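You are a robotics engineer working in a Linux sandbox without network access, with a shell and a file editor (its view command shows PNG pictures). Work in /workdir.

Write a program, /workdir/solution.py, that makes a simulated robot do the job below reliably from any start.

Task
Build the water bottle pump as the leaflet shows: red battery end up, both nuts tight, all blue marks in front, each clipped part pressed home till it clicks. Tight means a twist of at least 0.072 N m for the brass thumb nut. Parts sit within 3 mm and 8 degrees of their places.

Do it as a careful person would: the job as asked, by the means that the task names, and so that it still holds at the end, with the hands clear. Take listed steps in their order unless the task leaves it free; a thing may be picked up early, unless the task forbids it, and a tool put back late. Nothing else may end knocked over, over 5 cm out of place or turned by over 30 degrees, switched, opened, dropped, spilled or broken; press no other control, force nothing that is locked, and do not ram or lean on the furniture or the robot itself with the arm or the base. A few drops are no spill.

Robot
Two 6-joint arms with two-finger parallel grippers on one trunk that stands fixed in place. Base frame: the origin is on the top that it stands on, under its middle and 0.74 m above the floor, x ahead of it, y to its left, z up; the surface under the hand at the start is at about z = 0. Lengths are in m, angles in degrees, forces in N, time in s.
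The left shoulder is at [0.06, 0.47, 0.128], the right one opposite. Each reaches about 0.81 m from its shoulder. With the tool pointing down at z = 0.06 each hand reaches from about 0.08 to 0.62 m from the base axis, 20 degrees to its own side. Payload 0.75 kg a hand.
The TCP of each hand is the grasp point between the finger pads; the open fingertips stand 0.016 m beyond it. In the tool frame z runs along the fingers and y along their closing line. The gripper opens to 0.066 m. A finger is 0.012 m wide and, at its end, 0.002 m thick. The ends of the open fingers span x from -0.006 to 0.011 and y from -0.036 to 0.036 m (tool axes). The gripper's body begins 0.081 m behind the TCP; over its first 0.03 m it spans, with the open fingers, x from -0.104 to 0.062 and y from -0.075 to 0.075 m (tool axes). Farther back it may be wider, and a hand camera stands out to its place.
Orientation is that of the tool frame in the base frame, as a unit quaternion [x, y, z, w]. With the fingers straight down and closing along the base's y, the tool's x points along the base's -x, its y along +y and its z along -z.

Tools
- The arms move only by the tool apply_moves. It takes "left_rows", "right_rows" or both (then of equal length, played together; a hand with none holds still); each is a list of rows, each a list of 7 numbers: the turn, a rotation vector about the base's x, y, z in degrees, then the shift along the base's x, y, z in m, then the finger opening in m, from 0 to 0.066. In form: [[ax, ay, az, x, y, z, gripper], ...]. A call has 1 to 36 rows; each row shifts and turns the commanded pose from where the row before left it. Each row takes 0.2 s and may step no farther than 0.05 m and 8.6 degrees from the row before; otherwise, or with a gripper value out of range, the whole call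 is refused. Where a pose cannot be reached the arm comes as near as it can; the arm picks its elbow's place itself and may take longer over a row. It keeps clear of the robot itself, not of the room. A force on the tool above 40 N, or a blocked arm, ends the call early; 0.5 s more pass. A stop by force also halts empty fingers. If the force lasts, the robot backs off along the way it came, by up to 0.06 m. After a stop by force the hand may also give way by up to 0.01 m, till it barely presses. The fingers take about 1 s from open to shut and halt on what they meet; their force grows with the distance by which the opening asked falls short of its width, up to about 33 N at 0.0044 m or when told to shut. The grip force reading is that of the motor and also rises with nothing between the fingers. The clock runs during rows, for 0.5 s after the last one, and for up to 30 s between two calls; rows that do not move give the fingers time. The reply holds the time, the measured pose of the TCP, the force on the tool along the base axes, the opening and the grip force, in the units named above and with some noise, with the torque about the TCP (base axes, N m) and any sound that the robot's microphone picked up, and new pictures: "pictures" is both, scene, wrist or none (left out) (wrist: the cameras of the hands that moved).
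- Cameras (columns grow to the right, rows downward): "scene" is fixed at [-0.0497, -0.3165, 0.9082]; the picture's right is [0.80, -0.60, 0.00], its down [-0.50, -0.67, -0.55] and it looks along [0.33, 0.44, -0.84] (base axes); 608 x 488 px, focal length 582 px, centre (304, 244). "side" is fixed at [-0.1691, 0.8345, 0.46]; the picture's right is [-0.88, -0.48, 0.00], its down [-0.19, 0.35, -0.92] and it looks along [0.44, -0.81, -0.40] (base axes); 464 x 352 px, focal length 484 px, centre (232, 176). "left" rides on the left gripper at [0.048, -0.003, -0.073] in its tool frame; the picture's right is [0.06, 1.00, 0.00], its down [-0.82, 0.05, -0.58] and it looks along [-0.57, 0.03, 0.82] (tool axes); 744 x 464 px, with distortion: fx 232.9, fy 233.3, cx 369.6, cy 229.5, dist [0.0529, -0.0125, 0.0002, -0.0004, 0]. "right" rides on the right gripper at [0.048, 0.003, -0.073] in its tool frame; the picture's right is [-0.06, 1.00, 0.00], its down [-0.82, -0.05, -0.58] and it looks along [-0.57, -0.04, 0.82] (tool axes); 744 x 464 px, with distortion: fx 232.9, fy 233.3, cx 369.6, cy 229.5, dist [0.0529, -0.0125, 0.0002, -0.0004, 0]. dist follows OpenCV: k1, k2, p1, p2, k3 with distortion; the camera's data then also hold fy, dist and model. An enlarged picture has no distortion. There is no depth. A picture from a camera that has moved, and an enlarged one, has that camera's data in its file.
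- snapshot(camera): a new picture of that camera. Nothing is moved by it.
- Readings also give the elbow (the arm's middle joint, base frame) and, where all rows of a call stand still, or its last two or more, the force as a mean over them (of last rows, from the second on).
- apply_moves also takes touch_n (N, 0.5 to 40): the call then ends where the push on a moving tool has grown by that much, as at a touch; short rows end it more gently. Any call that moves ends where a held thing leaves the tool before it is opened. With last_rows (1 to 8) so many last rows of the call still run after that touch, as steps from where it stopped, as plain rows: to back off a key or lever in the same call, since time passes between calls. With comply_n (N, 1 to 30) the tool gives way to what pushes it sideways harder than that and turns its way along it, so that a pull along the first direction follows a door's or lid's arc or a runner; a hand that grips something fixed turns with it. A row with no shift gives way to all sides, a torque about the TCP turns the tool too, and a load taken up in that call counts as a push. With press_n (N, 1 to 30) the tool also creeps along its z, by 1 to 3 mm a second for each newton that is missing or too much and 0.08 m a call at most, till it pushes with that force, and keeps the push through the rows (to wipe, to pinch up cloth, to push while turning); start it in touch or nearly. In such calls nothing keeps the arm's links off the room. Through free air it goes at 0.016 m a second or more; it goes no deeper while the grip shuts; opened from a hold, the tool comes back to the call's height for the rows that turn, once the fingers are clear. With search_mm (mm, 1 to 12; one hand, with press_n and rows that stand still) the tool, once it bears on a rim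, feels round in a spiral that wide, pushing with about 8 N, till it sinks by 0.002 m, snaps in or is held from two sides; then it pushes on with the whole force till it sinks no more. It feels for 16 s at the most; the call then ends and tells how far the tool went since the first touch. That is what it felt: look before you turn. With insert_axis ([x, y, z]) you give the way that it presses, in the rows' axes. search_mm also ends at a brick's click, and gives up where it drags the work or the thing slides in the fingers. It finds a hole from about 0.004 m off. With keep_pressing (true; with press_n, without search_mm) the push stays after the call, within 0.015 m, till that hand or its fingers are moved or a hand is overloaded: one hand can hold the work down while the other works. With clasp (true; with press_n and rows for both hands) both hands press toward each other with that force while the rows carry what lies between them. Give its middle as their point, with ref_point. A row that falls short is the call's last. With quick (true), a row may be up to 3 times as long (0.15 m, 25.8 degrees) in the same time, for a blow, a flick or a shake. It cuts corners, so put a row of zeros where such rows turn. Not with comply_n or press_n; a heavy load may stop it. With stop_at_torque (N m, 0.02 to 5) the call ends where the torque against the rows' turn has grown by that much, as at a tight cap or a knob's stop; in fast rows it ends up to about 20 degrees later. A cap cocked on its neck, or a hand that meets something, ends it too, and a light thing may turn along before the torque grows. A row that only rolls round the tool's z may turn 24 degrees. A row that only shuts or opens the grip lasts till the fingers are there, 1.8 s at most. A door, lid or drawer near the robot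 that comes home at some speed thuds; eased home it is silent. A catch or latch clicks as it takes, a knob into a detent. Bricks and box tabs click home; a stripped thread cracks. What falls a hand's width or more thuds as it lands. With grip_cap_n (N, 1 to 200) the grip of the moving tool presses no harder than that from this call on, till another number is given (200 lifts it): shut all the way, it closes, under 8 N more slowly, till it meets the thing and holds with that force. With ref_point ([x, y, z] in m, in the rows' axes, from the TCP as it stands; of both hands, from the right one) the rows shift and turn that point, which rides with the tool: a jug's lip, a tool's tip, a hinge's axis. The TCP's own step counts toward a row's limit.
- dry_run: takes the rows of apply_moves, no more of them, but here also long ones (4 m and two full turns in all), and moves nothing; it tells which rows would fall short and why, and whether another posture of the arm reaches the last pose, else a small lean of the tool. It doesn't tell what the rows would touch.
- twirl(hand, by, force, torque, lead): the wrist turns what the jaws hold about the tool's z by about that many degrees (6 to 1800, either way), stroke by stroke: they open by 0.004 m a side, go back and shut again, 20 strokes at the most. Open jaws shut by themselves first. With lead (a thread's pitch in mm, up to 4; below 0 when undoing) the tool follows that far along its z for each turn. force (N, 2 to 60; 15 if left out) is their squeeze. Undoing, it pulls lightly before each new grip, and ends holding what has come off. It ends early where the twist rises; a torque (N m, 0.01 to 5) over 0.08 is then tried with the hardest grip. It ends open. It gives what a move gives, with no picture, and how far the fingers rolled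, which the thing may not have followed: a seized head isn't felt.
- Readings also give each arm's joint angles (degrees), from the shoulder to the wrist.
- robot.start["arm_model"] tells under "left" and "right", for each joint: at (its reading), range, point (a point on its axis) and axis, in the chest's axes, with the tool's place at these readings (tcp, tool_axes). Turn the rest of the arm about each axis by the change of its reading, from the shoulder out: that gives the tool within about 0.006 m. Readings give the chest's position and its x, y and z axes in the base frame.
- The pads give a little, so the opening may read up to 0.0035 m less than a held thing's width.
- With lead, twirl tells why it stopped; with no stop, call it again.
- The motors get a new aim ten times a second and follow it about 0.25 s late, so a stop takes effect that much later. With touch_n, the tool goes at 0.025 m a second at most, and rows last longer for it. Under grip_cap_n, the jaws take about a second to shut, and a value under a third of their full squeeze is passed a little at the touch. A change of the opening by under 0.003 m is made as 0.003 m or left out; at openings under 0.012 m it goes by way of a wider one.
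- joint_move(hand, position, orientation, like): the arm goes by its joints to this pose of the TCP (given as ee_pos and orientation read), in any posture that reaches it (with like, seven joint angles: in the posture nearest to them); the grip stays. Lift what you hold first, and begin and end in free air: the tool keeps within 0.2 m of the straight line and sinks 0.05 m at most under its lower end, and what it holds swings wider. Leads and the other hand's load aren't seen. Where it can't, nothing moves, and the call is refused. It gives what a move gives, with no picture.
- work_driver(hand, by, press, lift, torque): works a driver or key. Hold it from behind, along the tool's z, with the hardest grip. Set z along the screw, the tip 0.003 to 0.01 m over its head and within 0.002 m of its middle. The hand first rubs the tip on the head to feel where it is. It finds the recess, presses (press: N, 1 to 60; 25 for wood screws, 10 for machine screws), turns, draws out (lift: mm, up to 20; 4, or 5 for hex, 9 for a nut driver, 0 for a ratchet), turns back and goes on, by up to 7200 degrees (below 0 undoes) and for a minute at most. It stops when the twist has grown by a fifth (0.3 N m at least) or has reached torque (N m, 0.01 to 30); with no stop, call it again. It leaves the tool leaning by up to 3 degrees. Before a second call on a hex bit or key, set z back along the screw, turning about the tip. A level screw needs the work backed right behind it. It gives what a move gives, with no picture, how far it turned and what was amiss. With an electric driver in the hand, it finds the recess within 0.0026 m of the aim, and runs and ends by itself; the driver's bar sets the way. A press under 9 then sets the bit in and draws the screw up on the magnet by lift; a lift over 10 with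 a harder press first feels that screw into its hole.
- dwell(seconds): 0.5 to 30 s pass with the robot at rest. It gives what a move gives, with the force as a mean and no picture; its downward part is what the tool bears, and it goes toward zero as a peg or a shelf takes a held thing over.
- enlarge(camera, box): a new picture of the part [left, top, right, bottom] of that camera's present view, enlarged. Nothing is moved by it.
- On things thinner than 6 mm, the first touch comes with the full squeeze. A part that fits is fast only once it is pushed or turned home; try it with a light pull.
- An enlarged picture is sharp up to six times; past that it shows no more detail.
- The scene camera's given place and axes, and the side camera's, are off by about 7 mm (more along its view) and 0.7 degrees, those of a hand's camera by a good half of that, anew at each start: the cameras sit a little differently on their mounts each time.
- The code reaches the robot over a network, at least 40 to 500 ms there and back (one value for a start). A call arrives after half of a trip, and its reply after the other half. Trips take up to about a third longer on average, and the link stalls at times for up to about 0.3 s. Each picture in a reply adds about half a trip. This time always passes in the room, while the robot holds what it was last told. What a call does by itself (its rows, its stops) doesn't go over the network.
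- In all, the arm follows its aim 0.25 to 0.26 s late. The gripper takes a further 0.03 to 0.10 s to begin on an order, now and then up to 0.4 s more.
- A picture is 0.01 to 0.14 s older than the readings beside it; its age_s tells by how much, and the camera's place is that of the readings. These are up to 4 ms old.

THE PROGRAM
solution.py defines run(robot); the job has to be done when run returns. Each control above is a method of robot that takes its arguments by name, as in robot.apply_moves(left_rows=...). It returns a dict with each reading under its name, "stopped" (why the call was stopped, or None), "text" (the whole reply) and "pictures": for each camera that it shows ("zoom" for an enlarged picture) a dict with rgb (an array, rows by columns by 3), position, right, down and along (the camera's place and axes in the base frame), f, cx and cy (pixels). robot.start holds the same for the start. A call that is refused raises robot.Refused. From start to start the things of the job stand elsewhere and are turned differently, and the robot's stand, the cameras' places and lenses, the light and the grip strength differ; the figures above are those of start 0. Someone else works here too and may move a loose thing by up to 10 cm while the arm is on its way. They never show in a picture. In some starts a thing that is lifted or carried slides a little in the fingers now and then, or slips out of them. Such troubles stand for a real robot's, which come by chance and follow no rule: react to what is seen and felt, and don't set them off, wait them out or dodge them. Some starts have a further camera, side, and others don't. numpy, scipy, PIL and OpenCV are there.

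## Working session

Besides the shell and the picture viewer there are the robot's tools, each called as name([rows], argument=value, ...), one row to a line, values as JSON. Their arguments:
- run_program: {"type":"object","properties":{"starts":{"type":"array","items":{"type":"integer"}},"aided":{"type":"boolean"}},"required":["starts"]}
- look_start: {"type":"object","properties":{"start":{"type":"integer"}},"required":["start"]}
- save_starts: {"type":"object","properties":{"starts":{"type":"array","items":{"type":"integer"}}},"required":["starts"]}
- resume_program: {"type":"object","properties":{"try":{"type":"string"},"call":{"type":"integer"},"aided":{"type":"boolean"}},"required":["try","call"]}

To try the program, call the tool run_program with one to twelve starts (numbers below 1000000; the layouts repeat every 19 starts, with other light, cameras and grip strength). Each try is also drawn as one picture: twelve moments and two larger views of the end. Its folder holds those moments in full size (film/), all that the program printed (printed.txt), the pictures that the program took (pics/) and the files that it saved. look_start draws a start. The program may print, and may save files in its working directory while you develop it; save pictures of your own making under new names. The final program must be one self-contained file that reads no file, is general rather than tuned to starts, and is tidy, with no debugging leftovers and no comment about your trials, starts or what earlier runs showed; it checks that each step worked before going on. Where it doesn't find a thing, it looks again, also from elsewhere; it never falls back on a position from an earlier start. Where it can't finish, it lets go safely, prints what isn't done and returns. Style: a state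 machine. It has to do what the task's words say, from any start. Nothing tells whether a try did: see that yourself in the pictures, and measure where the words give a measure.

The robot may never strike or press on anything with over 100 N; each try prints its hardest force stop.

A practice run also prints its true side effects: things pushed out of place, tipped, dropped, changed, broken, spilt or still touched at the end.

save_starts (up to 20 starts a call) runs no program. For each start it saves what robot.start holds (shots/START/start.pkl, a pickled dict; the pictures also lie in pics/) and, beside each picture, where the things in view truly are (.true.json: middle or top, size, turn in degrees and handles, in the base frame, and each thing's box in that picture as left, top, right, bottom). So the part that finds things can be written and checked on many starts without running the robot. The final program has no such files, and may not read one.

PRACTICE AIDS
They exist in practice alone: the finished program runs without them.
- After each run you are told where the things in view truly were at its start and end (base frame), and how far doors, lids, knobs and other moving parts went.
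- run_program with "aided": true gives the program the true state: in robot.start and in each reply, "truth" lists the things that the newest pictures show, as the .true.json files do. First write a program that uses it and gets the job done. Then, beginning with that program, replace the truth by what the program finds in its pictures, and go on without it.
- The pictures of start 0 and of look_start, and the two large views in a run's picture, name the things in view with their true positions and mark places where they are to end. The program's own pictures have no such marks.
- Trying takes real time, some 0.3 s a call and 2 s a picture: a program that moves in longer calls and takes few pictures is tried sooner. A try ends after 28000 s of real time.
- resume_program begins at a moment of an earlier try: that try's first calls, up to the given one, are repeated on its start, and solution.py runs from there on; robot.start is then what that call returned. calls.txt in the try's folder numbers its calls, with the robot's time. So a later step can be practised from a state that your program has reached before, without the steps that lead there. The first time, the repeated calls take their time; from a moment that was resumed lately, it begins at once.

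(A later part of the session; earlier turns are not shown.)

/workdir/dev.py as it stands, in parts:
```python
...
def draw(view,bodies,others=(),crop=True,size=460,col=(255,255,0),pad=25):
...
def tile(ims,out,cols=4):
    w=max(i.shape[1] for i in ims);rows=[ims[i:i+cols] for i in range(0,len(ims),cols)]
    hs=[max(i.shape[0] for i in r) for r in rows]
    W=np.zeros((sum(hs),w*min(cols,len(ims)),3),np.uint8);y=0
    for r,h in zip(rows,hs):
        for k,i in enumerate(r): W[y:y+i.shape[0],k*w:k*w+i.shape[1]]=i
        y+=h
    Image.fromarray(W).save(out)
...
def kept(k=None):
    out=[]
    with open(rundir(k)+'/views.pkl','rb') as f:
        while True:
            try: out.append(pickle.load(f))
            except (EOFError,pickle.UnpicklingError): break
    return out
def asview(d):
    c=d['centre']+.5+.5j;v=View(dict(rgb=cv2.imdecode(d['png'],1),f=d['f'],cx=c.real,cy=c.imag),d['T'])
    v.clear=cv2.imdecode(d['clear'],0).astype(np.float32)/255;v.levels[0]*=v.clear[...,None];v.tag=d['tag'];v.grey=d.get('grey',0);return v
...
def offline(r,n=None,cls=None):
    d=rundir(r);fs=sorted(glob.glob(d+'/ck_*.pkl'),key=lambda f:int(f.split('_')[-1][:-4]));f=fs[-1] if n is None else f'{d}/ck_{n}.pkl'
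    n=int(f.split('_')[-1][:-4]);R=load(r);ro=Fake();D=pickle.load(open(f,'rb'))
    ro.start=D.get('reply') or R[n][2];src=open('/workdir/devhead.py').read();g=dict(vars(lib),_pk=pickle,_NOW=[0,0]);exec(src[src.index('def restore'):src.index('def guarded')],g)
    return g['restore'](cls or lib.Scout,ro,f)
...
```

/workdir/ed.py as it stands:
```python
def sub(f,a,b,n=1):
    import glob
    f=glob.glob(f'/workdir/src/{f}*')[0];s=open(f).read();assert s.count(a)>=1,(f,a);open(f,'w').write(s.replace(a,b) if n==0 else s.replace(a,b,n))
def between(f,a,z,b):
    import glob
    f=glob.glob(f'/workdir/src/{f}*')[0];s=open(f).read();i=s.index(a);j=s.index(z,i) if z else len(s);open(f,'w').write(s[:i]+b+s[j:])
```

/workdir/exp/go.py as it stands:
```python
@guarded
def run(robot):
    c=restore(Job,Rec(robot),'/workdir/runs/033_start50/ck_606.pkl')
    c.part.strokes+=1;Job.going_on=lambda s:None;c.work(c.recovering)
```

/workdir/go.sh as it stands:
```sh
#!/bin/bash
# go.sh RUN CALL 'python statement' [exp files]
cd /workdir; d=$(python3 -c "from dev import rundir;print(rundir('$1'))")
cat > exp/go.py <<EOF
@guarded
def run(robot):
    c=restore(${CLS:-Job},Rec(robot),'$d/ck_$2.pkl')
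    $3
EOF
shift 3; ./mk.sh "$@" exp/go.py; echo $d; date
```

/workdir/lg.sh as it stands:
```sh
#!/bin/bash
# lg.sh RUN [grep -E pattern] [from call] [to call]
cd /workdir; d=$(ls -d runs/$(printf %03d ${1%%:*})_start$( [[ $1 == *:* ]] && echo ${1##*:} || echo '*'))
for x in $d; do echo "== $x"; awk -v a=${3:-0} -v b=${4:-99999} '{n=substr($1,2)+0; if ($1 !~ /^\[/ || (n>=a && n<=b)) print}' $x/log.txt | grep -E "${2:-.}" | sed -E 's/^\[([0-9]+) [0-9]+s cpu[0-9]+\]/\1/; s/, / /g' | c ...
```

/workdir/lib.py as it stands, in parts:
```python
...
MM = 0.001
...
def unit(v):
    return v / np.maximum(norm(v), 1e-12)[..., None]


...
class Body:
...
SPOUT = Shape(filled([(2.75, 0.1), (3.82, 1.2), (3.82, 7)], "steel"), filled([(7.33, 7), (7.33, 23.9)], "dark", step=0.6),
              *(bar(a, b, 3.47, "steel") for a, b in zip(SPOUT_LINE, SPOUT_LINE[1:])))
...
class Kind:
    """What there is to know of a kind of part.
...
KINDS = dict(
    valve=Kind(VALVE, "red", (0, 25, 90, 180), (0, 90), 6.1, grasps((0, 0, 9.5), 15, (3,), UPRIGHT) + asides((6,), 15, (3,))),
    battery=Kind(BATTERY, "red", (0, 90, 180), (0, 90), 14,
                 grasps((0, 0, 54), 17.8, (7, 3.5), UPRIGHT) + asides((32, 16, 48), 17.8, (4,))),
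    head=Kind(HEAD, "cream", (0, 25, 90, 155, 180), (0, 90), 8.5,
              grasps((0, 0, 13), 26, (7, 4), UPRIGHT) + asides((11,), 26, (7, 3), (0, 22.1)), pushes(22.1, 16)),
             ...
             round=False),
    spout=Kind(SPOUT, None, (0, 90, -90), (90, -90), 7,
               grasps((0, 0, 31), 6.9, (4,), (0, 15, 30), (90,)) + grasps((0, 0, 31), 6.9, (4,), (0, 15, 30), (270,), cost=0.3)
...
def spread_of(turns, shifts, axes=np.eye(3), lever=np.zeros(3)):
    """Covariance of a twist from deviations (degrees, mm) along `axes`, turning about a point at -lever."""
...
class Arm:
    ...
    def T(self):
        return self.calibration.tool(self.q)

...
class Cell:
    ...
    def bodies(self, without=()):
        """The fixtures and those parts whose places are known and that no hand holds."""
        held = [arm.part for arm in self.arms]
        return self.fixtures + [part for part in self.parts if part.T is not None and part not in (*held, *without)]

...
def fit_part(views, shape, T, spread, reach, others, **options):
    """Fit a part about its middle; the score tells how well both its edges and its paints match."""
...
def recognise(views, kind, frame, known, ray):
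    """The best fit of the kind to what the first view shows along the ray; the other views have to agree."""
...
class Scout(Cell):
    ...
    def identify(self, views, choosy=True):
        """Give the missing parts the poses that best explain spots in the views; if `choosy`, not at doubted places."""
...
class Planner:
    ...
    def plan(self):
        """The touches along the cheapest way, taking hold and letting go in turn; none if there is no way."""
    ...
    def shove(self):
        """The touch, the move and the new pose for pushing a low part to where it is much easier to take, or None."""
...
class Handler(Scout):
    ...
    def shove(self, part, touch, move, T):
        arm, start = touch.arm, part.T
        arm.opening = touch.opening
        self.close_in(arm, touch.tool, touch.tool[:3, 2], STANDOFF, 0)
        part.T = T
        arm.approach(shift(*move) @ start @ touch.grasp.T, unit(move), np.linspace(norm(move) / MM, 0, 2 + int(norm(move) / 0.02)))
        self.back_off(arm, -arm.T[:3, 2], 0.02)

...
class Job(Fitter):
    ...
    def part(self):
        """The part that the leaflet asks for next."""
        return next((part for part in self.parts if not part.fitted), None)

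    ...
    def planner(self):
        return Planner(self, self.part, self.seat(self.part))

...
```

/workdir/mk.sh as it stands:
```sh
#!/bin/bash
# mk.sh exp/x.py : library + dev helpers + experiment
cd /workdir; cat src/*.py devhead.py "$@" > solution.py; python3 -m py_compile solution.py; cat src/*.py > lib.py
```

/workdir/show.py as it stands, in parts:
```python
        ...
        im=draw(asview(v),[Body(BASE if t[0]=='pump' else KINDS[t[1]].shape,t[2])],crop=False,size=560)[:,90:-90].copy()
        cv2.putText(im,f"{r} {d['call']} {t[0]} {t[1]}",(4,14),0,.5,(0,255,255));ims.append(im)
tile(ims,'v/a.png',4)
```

run_program(starts=[66,47,28])

```text
start 66: the program ran to its end; ended at 184 s after 83 calls; force stops 0; side effects: none; picture: runs/038_start66/film.png
truly, at the start (base frame, m): red valve middle [0.177, 0.25, 0.008], turned -149.0 degrees; blue battery middle [0.321, 0.109, 0.042], turned 141.0 degrees; white spacer middle [0.31, 0.2, 0.043], turned -90.0 degrees; white spacer middle [0.31, 0.26, 0.043], turned -90.0 degrees; green circuit board middle [0.395, 0.2, 0.027], turned -90.0 degrees; blue lamp ring middle [0.331, -0.219, 0.013], turned -88.0 degrees; pump head middle [0.261, 0.005, 0.02], turned 124.0 degrees; pump motor middle [0.364, 0.132, 0.021], turned 130.0 degrees; brass thumb nut middle [0.24, -0.065, 0.014], turned -90.0 degrees; brass thumb nut middle [0.25, -0.166, 0.014], turned -104.0 degrees; black pump shell middle [0.446, -0.096, 0.038], turned -176.0 degrees; grey pump lid middle [0.329, -0.1, 0.022], turned -94.0 degrees; silver key middle [0.315, -0.297, 0.008], turned 66.0 degrees; steel spout middle [0.481, -0.177, 0.011], turned 131.0 degrees; pump base middle [0.345, 0.035, 0.067],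 turned -90.0 degrees; pump parts board middle [0.325, 0.035, 0.026], turned -90.0 degrees
truly, at the end (base frame, m): red valve middle [0.177, 0.25, 0.008], turned -149.0 degrees; blue battery middle [0.321, 0.109, 0.042], turned 141.0 degrees; white spacer middle [0.31, 0.2, 0.043], turned -90.0 degrees; white spacer middle [0.31, 0.26, 0.043], turned -90.0 degrees; green circuit board middle [0.395, 0.2, 0.027], turned -90.0 degrees; blue lamp ring middle [0.331, -0.219, 0.013], turned -88.0 degrees; pump head middle [0.261, 0.005, 0.02], turned 124.0 degrees; pump motor middle [0.364, 0.132, 0.021], turned 130.0 degrees; brass thumb nut middle [0.24, -0.065, 0.014], turned -90.0 degrees; brass thumb nut middle [0.25, -0.166, 0.014], turned -104.0 degrees; black pump shell middle [0.446, -0.096, 0.038], turned -176.0 degrees; grey pump lid middle [0.329, -0.1, 0.022], turned -94.0 degrees; silver key middle [0.315, -0.297, 0.008], turned 66.0 degrees; steel spout middle [0.481, -0.177, 0.011], turned 131.0 degrees; bottle pump leaflet middle [0.615, -0.03, 0.133], turned -90.0 degrees; tea towel middle [0.291, 0.482, 0.02], its own corners [[0.404, 0.407, 0.029], [0.404, 0.556, 0.005], [0.19, 0.556, 0.005], [0.182, 0.411, 0.024]], 25% lying open

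start 47: the program ran to its end; ended at 184 s after 84 calls; force stops 0; side effects: none; picture: runs/038_start47/film.png
truly, at the start (base frame, m): red valve middle [0.177, 0.25, 0.008], turned -149.0 degrees; blue battery middle [0.321, 0.109, 0.042], turned 141.0 degrees; white spacer middle [0.31, 0.2, 0.043], turned -90.0 degrees; white spacer middle [0.31, 0.26, 0.043], turned -90.0 degrees; green circuit board middle [0.395, 0.2, 0.027], turned -90.0 degrees; blue lamp ring middle [0.331, -0.219, 0.013], turned -88.0 degrees; pump head middle [0.261, 0.005, 0.02], turned 124.0 degrees; pump motor middle [0.364, 0.132, 0.021], turned 130.0 degrees; brass thumb nut middle [0.24, -0.065, 0.014], turned -90.0 degrees; brass thumb nut middle [0.25, -0.166, 0.014], turned -104.0 degrees; black pump shell middle [0.446, -0.096, 0.038], turned -176.0 degrees; grey pump lid middle [0.329, -0.1, 0.022], turned -94.0 degrees; silver key middle [0.315, -0.297, 0.008], turned 66.0 degrees; steel spout middle [0.481, -0.177, 0.011], turned 131.0 degrees; pump base middle [0.345, 0.035, 0.067], turned -90.0 degrees; pump parts board middle [0.325, 0.035, 0.026], turned -90.0 degrees
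truly, at the end (base frame, m): red valve middle [0.177, 0.25, 0.008], turned -149.0 degrees; blue battery middle [0.321, 0.109, 0.042], turned 141.0 degrees; white spacer middle [0.31, 0.2, 0.043], turned -90.0 degrees; white spacer middle [0.31, 0.26, 0.043], turned -90.0 degrees; green circuit board middle [0.395, 0.2, 0.027], turned -90.0 degrees; blue lamp ring middle [0.331, -0.219, 0.013], turned -88.0 degrees; pump head middle [0.261, 0.005, 0.02], turned 124.0 degrees; pump motor middle [0.364, 0.132, 0.021], turned 130.0 degrees; brass thumb nut middle [0.24, -0.065, 0.014], turned -90.0 degrees; brass thumb nut middle [0.25, -0.166, 0.014], turned -104.0 degrees; black pump shell middle [0.446, -0.096, 0.038], turned -176.0 degrees; grey pump lid middle [0.329, -0.1, 0.022], turned -94.0 degrees; silver key middle [0.315, -0.297, 0.008], turned 66.0 degrees; steel spout middle [0.481, -0.177, 0.011], turned 131.0 degrees; bottle pump leaflet middle [0.615, -0.03, 0.133], turned -90.0 degrees; tea towel middle [0.291, 0.482, 0.02], its own corners [[0.404, 0.407, 0.029], [0.404, 0.556, 0.005], [0.19, 0.556, 0.005], [0.182, 0.411, 0.024]], 25% lying open

start 28: the program ran to its end; ended at 170 s after 81 calls; force stops 0; side effects: none; picture: runs/038_start28/film.png
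truly, at the start (base frame, m): red valve middle [0.177, 0.25, 0.008], turned -149.0 degrees; blue battery middle [0.321, 0.109, 0.042], turned 141.0 degrees; white spacer middle [0.31, 0.2, 0.043], turned -90.0 degrees; white spacer middle [0.31, 0.26, 0.043], turned -90.0 degrees; green circuit board middle [0.395, 0.2, 0.027], turned -90.0 degrees; blue lamp ring middle [0.331, -0.219, 0.013], turned -88.0 degrees; pump head middle [0.261, 0.005, 0.02], turned 125.0 degrees; pump motor middle [0.364, 0.132, 0.021], turned 130.0 degrees; brass thumb nut middle [0.24, -0.065, 0.014], turned -90.0 degrees; brass thumb nut middle [0.25, -0.166, 0.014], turned -103.0 degrees; black pump shell middle [0.446, -0.096, 0.038], turned -176.0 degrees; grey pump lid middle [0.329, -0.1, 0.022], turned -94.0 degrees; silver key middle [0.315, -0.297, 0.008], turned 66.0 degrees; steel spout middle [0.481, -0.177, 0.011], turned 131.0 degrees; pump base middle [0.345, 0.035, 0.067], turned -90.0 degrees; pump parts board middle [0.325, 0.035, 0.026], turned -90.0 degrees
truly, at the end (base frame, m): red valve middle [0.177, 0.25, 0.008], turned -149.0 degrees; blue battery middle [0.321, 0.109, 0.042], turned 141.0 degrees; white spacer middle [0.31, 0.2, 0.043], turned -90.0 degrees; white spacer middle [0.31, 0.26, 0.043], turned -90.0 degrees; green circuit board middle [0.395, 0.2, 0.027], turned -90.0 degrees; blue lamp ring middle [0.331, -0.219, 0.013], turned -88.0 degrees; pump head middle [0.261, 0.005, 0.02], turned 125.0 degrees; pump motor middle [0.364, 0.132, 0.021], turned 130.0 degrees; brass thumb nut middle [0.24, -0.065, 0.014], turned -90.0 degrees; brass thumb nut middle [0.25, -0.166, 0.014], turned -103.0 degrees; black pump shell middle [0.446, -0.096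, 0.038], turned -176.0 degrees; grey pump lid middle [0.329, -0.1, 0.022], turned -94.0 degrees; silver key middle [0.315, -0.297, 0.008], turned 66.0 degrees; steel spout middle [0.481, -0.177, 0.011], turned 131.0 degrees; bottle pump leaflet middle [0.615, -0.03, 0.133], turned -90.0 degrees; tea towel middle [0.291, 0.482, 0.02], its own corners [[0.404, 0.407, 0.029], [0.404, 0.556, 0.005], [0.19, 0.556, 0.005], [0.182, 0.411, 0.024]], 25% lying open
```

```bash
cd /workdir; export OMP_NUM_THREADS=1 OPENBLAS_NUM_THREADS=1; ./lg.sh 38 'spout'; python3 - <<'EOF'
from dev import *
ims=[]
for r in ('38:66','38:47','38:28'):
    for d in kept(r):
        t=d['tag']
        if t[0]=='inspect':
            for v in d['views']:
                im=draw(asview(v),[Body(KINDS[t[1]].shape,t[2])],crop=False,size=600)[:,70:-70].copy()
                cv2.putText(im,f"{r} {d['call']} {t[0]}",(4,14),0,.5,(0,255,255));ims.append(im)
tile(ims,'v/a.png',3)
EOF
```

```text
== runs/038_start28
77 identify spout 0.22 1 0.64 [337.55 147.32 7.03]
77 identify spout 0.479 1 0.984 [422.32 -145.8 16.58]
77 identified spout
81 inspect spout 0.449 [0.4 0.32 0.45] [0.07 -1.23 9.8] [0.98 0.0 -0.18]
== runs/038_start47
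80 identify spout 0.323 1 0.0 [315.29 -211.97 0.4]
80 identify spout 0.519 1 0.579 [316.72 121.57 7.92]
80 identify spout 0.526 1 0.977 [422.07 -162.66 15.43]
80 identified spout
84 inspect spout 0.531 [0.48 0.53 0.46] [-0.86 0.12 3.43] [0.97 -0.18 -0.18]
== runs/038_start66
79 identify spout 0.272 2 0.652 [360.89 131.3 10.8]
79 identify spout 0.274 1 0.009 [331.28 -211.51 8.72]
79 identify spout 0.505 1 0.988 [442.27 -165.49 15.37]
79 identified spout
83 inspect spout 0.561 [0.42 0.56 0.5] [-0.62 -1.13 5.77] [0.98 -0.12 -0.19]
```

View /workdir/v/a.png

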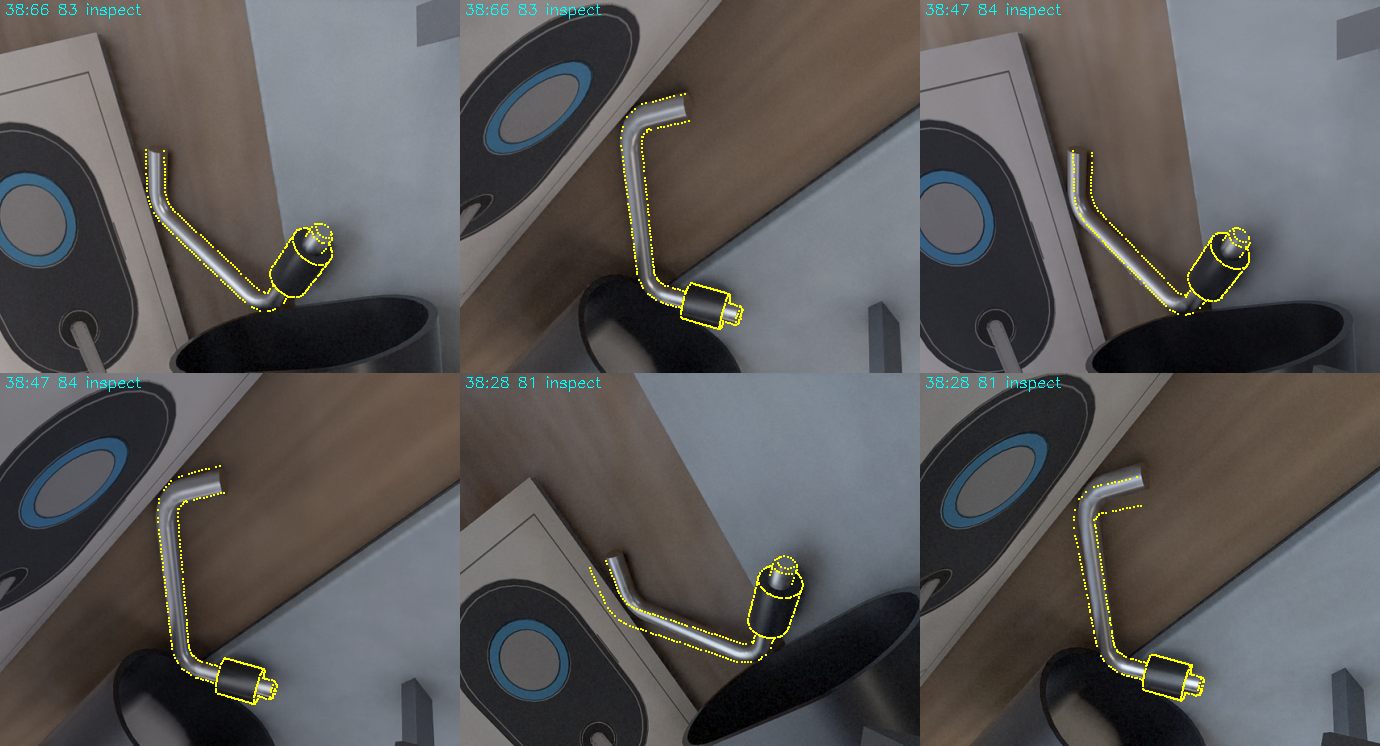

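```bash
cd /workdir; export OMP_NUM_THREADS=1 OPENBLAS_NUM_THREADS=1; W=120 ./lg.sh 37:66 'spout|TROUB' 800 950 | grep -v STATE | head -50; for r in 32 33 37; do ./lg.sh $r 'inspect spout' | grep -v == | awk '{printf "%s ",$4}'; echo; done; ./go.sh 37:66 802 "c.search=lambda *a,s=c.search:(s(*a),checkpoint(c,''));c.PATIENCE=-2;c.taking=None;c.work(c.locating)"
```

```text
== runs/037_start66
807 inspect spout 0.215 [0.22 0.2 0.17] [1.76 3.85 3.17] [0.88 0.16 -0.44]
811 identify spout 0.411 1 0.302 [452.43 -154.79 5.07]
813 identify spout 0.405 1 0.22 [334.78 -216.35 9.6]
813 identify spout 0.393 1 0.122 [336.06 -214.36 6.35]
818 identify spout 0.302 1 0.536 [307.44 135.05 7.07]
830 identify spout 0.218 1 0.978 [61.87 381.35 -1.44]
830 identify spout 0.338 1 0.904 [39.92 372.92 1.38]
830 identified spout
830 TROUBLE the spout was not where it was expected
836 inspect spout 0.158 [0.1 0.13 0.16] [-22.75 13.6 0.42] [-0.1 0.1 0.99]
848 identify spout 0.333 1 0.688 [310.81 130.72 17.92]
850 identify spout 0.369 1 0.3 [455.7 -153.84 5.27]
850 identify spout 0.342 1 0.0 [566.14 -162.62 5.48]
853 identify spout 0.221 1 0.646 [120.51 -436.82 11.04]
855 identify spout 0.385 1 0.24 [334.81 -216.79 8.45]
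855 identify spout 0.39 1 0.427 [330.76 -217.52 8.93]
857 identify spout 0.42 1 0.299 [452.8 -154.4 3.9]
860 identify spout 0.478 1 0.307 [229.45 354.64 15.27]
860 identified spout
860 TROUBLE the spout was not where it was expected
866 inspect spout 0.161 [0.04 0.09 0.16] [24.09 -31.17 23.33] [0.01 -0.14 0.99]
868 identify spout 0.21 1 0.941 [107.11 379.86 3.95]
870 identify spout 0.206 1 0.0 [141.73 436.54 13.91]
872 identify spout 0.378 1 0.652 [390.41 227.71 7.33]
872 identified spout
872 TROUBLE the spout was not where it was expected
878 inspect spout 0.177 [0.18 0.16 0.18] [4.37 -1.43 0.29] [0.09 0.12 0.99]
886 identify spout 0.411 1 0.338 [454.68 -150.57 7.66]
888 identify spout 0.305 1 0.998 [308.91 131.88 11.75]
896 identify spout 0.429 1 0.296 [452.57 -154.5 4.73]
898 identify spout 0.393 1 0.117 [334.91 -214.07 8.02]
898 identify spout 0.392 1 0.446 [335.59 -213.52 9.24]
900 identify spout 0.21 1 0.653 [119.86 -435.33 5.48]
907 identify spout 0.264 1 0.199 [305.71 145.34 9.29]
907 identify spout 0.245 1 0.997 [238.55 267.74 7.54]
909 identify spout 0.403 1 0.729 [500.53 -215.4 9.21]
909 identified spout
909 TROUBLE the spout was not where it was expected
916 inspect spout 0.195 [0.11 0.2 0.14] [-9.16 4.21 0.42] [0.99 -0.0 -0.14]
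920 identify spout 0.407 1 0.308 [452.35 -154.7 4.47]
922 identify spout 0.38 1 0.188 [334.97 -216.49 11.05]
922 identify spout 0.357 1 0.454 [336.02 -214.2 7.59]
925 identify spout 0.365 1 0.333 [454.96 -150.54 5.37]
927 identify spout 0.29 1 0.0 [307.22 135.94 6.29]
930 identify spout 0.226 1 0.479 [125.29 -439.78 7.75]
939 identify spout 0.208 1 0.344 [103.8 379.51 4.21]
939 identify spout 0.22 1 0.0 [141.5 436.85 13.21]
942 identify spout 0.273 1 0.721 [447.82 -163.83 10.12]
942 identify spout 0.304 1 0.938 [454.48 -158.66 3.43]
0.62 0.674 0.62 0.532 0.591 0.686 0.619 0.687 0.465 0.461 0.433 0.515 0.388 0.564 0.633 0.648 0.635 
0.43 0.591 0.581 0.655 0.448 0.651 0.722 
0.734 0.613 0.635 0.671 0.583 0.687 0.215 0.158 0.161 0.177 0.195 0.23 0.239 0.215 0.609 0.65 0.544 0.589 0.604 
/workdir/runs/037_start66
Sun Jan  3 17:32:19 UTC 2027
```

resume_program(try="037_start66", call=802)

```text
start 66: the program ran to its end; ended at 1776 s after 37 calls; force stops 0; side effects: none; picture: runs/039_start66/film.png
truly, at the start (base frame, m): red valve middle [0.177, 0.25, 0.008], turned -149.0 degrees; blue battery middle [0.321, 0.109, 0.042], turned 141.0 degrees; white spacer middle [0.31, 0.2, 0.043], turned -90.0 degrees; white spacer middle [0.31, 0.26, 0.043], turned -90.0 degrees; green circuit board middle [0.395, 0.2, 0.027], turned -90.0 degrees; blue lamp ring middle [0.331, -0.219, 0.013], turned -88.0 degrees; pump head middle [0.261, 0.005, 0.02], turned 124.0 degrees; pump motor middle [0.364, 0.132, 0.021], turned 130.0 degrees; brass thumb nut middle [0.24, -0.065, 0.014], turned -90.0 degrees; brass thumb nut middle [0.25, -0.166, 0.014], turned -104.0 degrees; black pump shell middle [0.446, -0.096, 0.038], turned -176.0 degrees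; grey pump lid middle [0.329, -0.1, 0.022], turned -94.0 degrees; silver key middle [0.315, -0.297, 0.008], turned 66.0 degrees; steel spout middle [0.481, -0.177, 0.011], turned 131.0 degrees; pump base middle [0.345, 0.035, 0.067], turned -90.0 degrees; pump parts board middle [0.325, 0.035, 0.026], turned -90.0 degrees
truly, at the end (base frame, m): red valve middle [0.345, 0.046, 0.057], turned 119.0 degrees; blue battery middle [0.345, 0.02, 0.082], turned -65.0 degrees; white spacer middle [0.345, 0.07, 0.082], turned 47.0 degrees; white spacer middle [0.344, 0.002, 0.082], turned 113.0 degrees; green circuit board middle [0.344, 0.035, 0.121], turned -91.0 degrees; blue lamp ring middle [0.331, -0.219, 0.013], turned -88.0 degrees; pump head middle [0.345, 0.047, 0.066], turned 53.0 degrees; pump motor middle [0.345, 0.047, 0.092], turned 112.0 degrees; brass thumb nut middle [0.346, 0.069, 0.123], turned -42.0 degrees; brass thumb nut middle [0.344, 0.002, 0.123], turned -45.0 degrees; black pump shell middle [0.345, 0.036, 0.09], turned -91.0 degrees; grey pump lid middle [0.345, 0.036, 0.145], turned -91.0 degrees; silver key middle [0.315, -0.297, 0.008], turned 66.0 degrees; steel spout middle [0.483, -0.175, 0.014], turned 133.0 degrees; tea towel middle [0.291, 0.482, 0.02], its own corners [[0.404, 0.407, 0.029], [0.404, 0.556, 0.005], [0.19, 0.556, 0.005], [0.182, 0.411, 0.024]], 25% lying open; white towel tub middle [0.293, 0.48, 0.025], turned -90.0 degrees
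Not finished (the spout was not where it was expected). Not fitted: spout, ring, key
```

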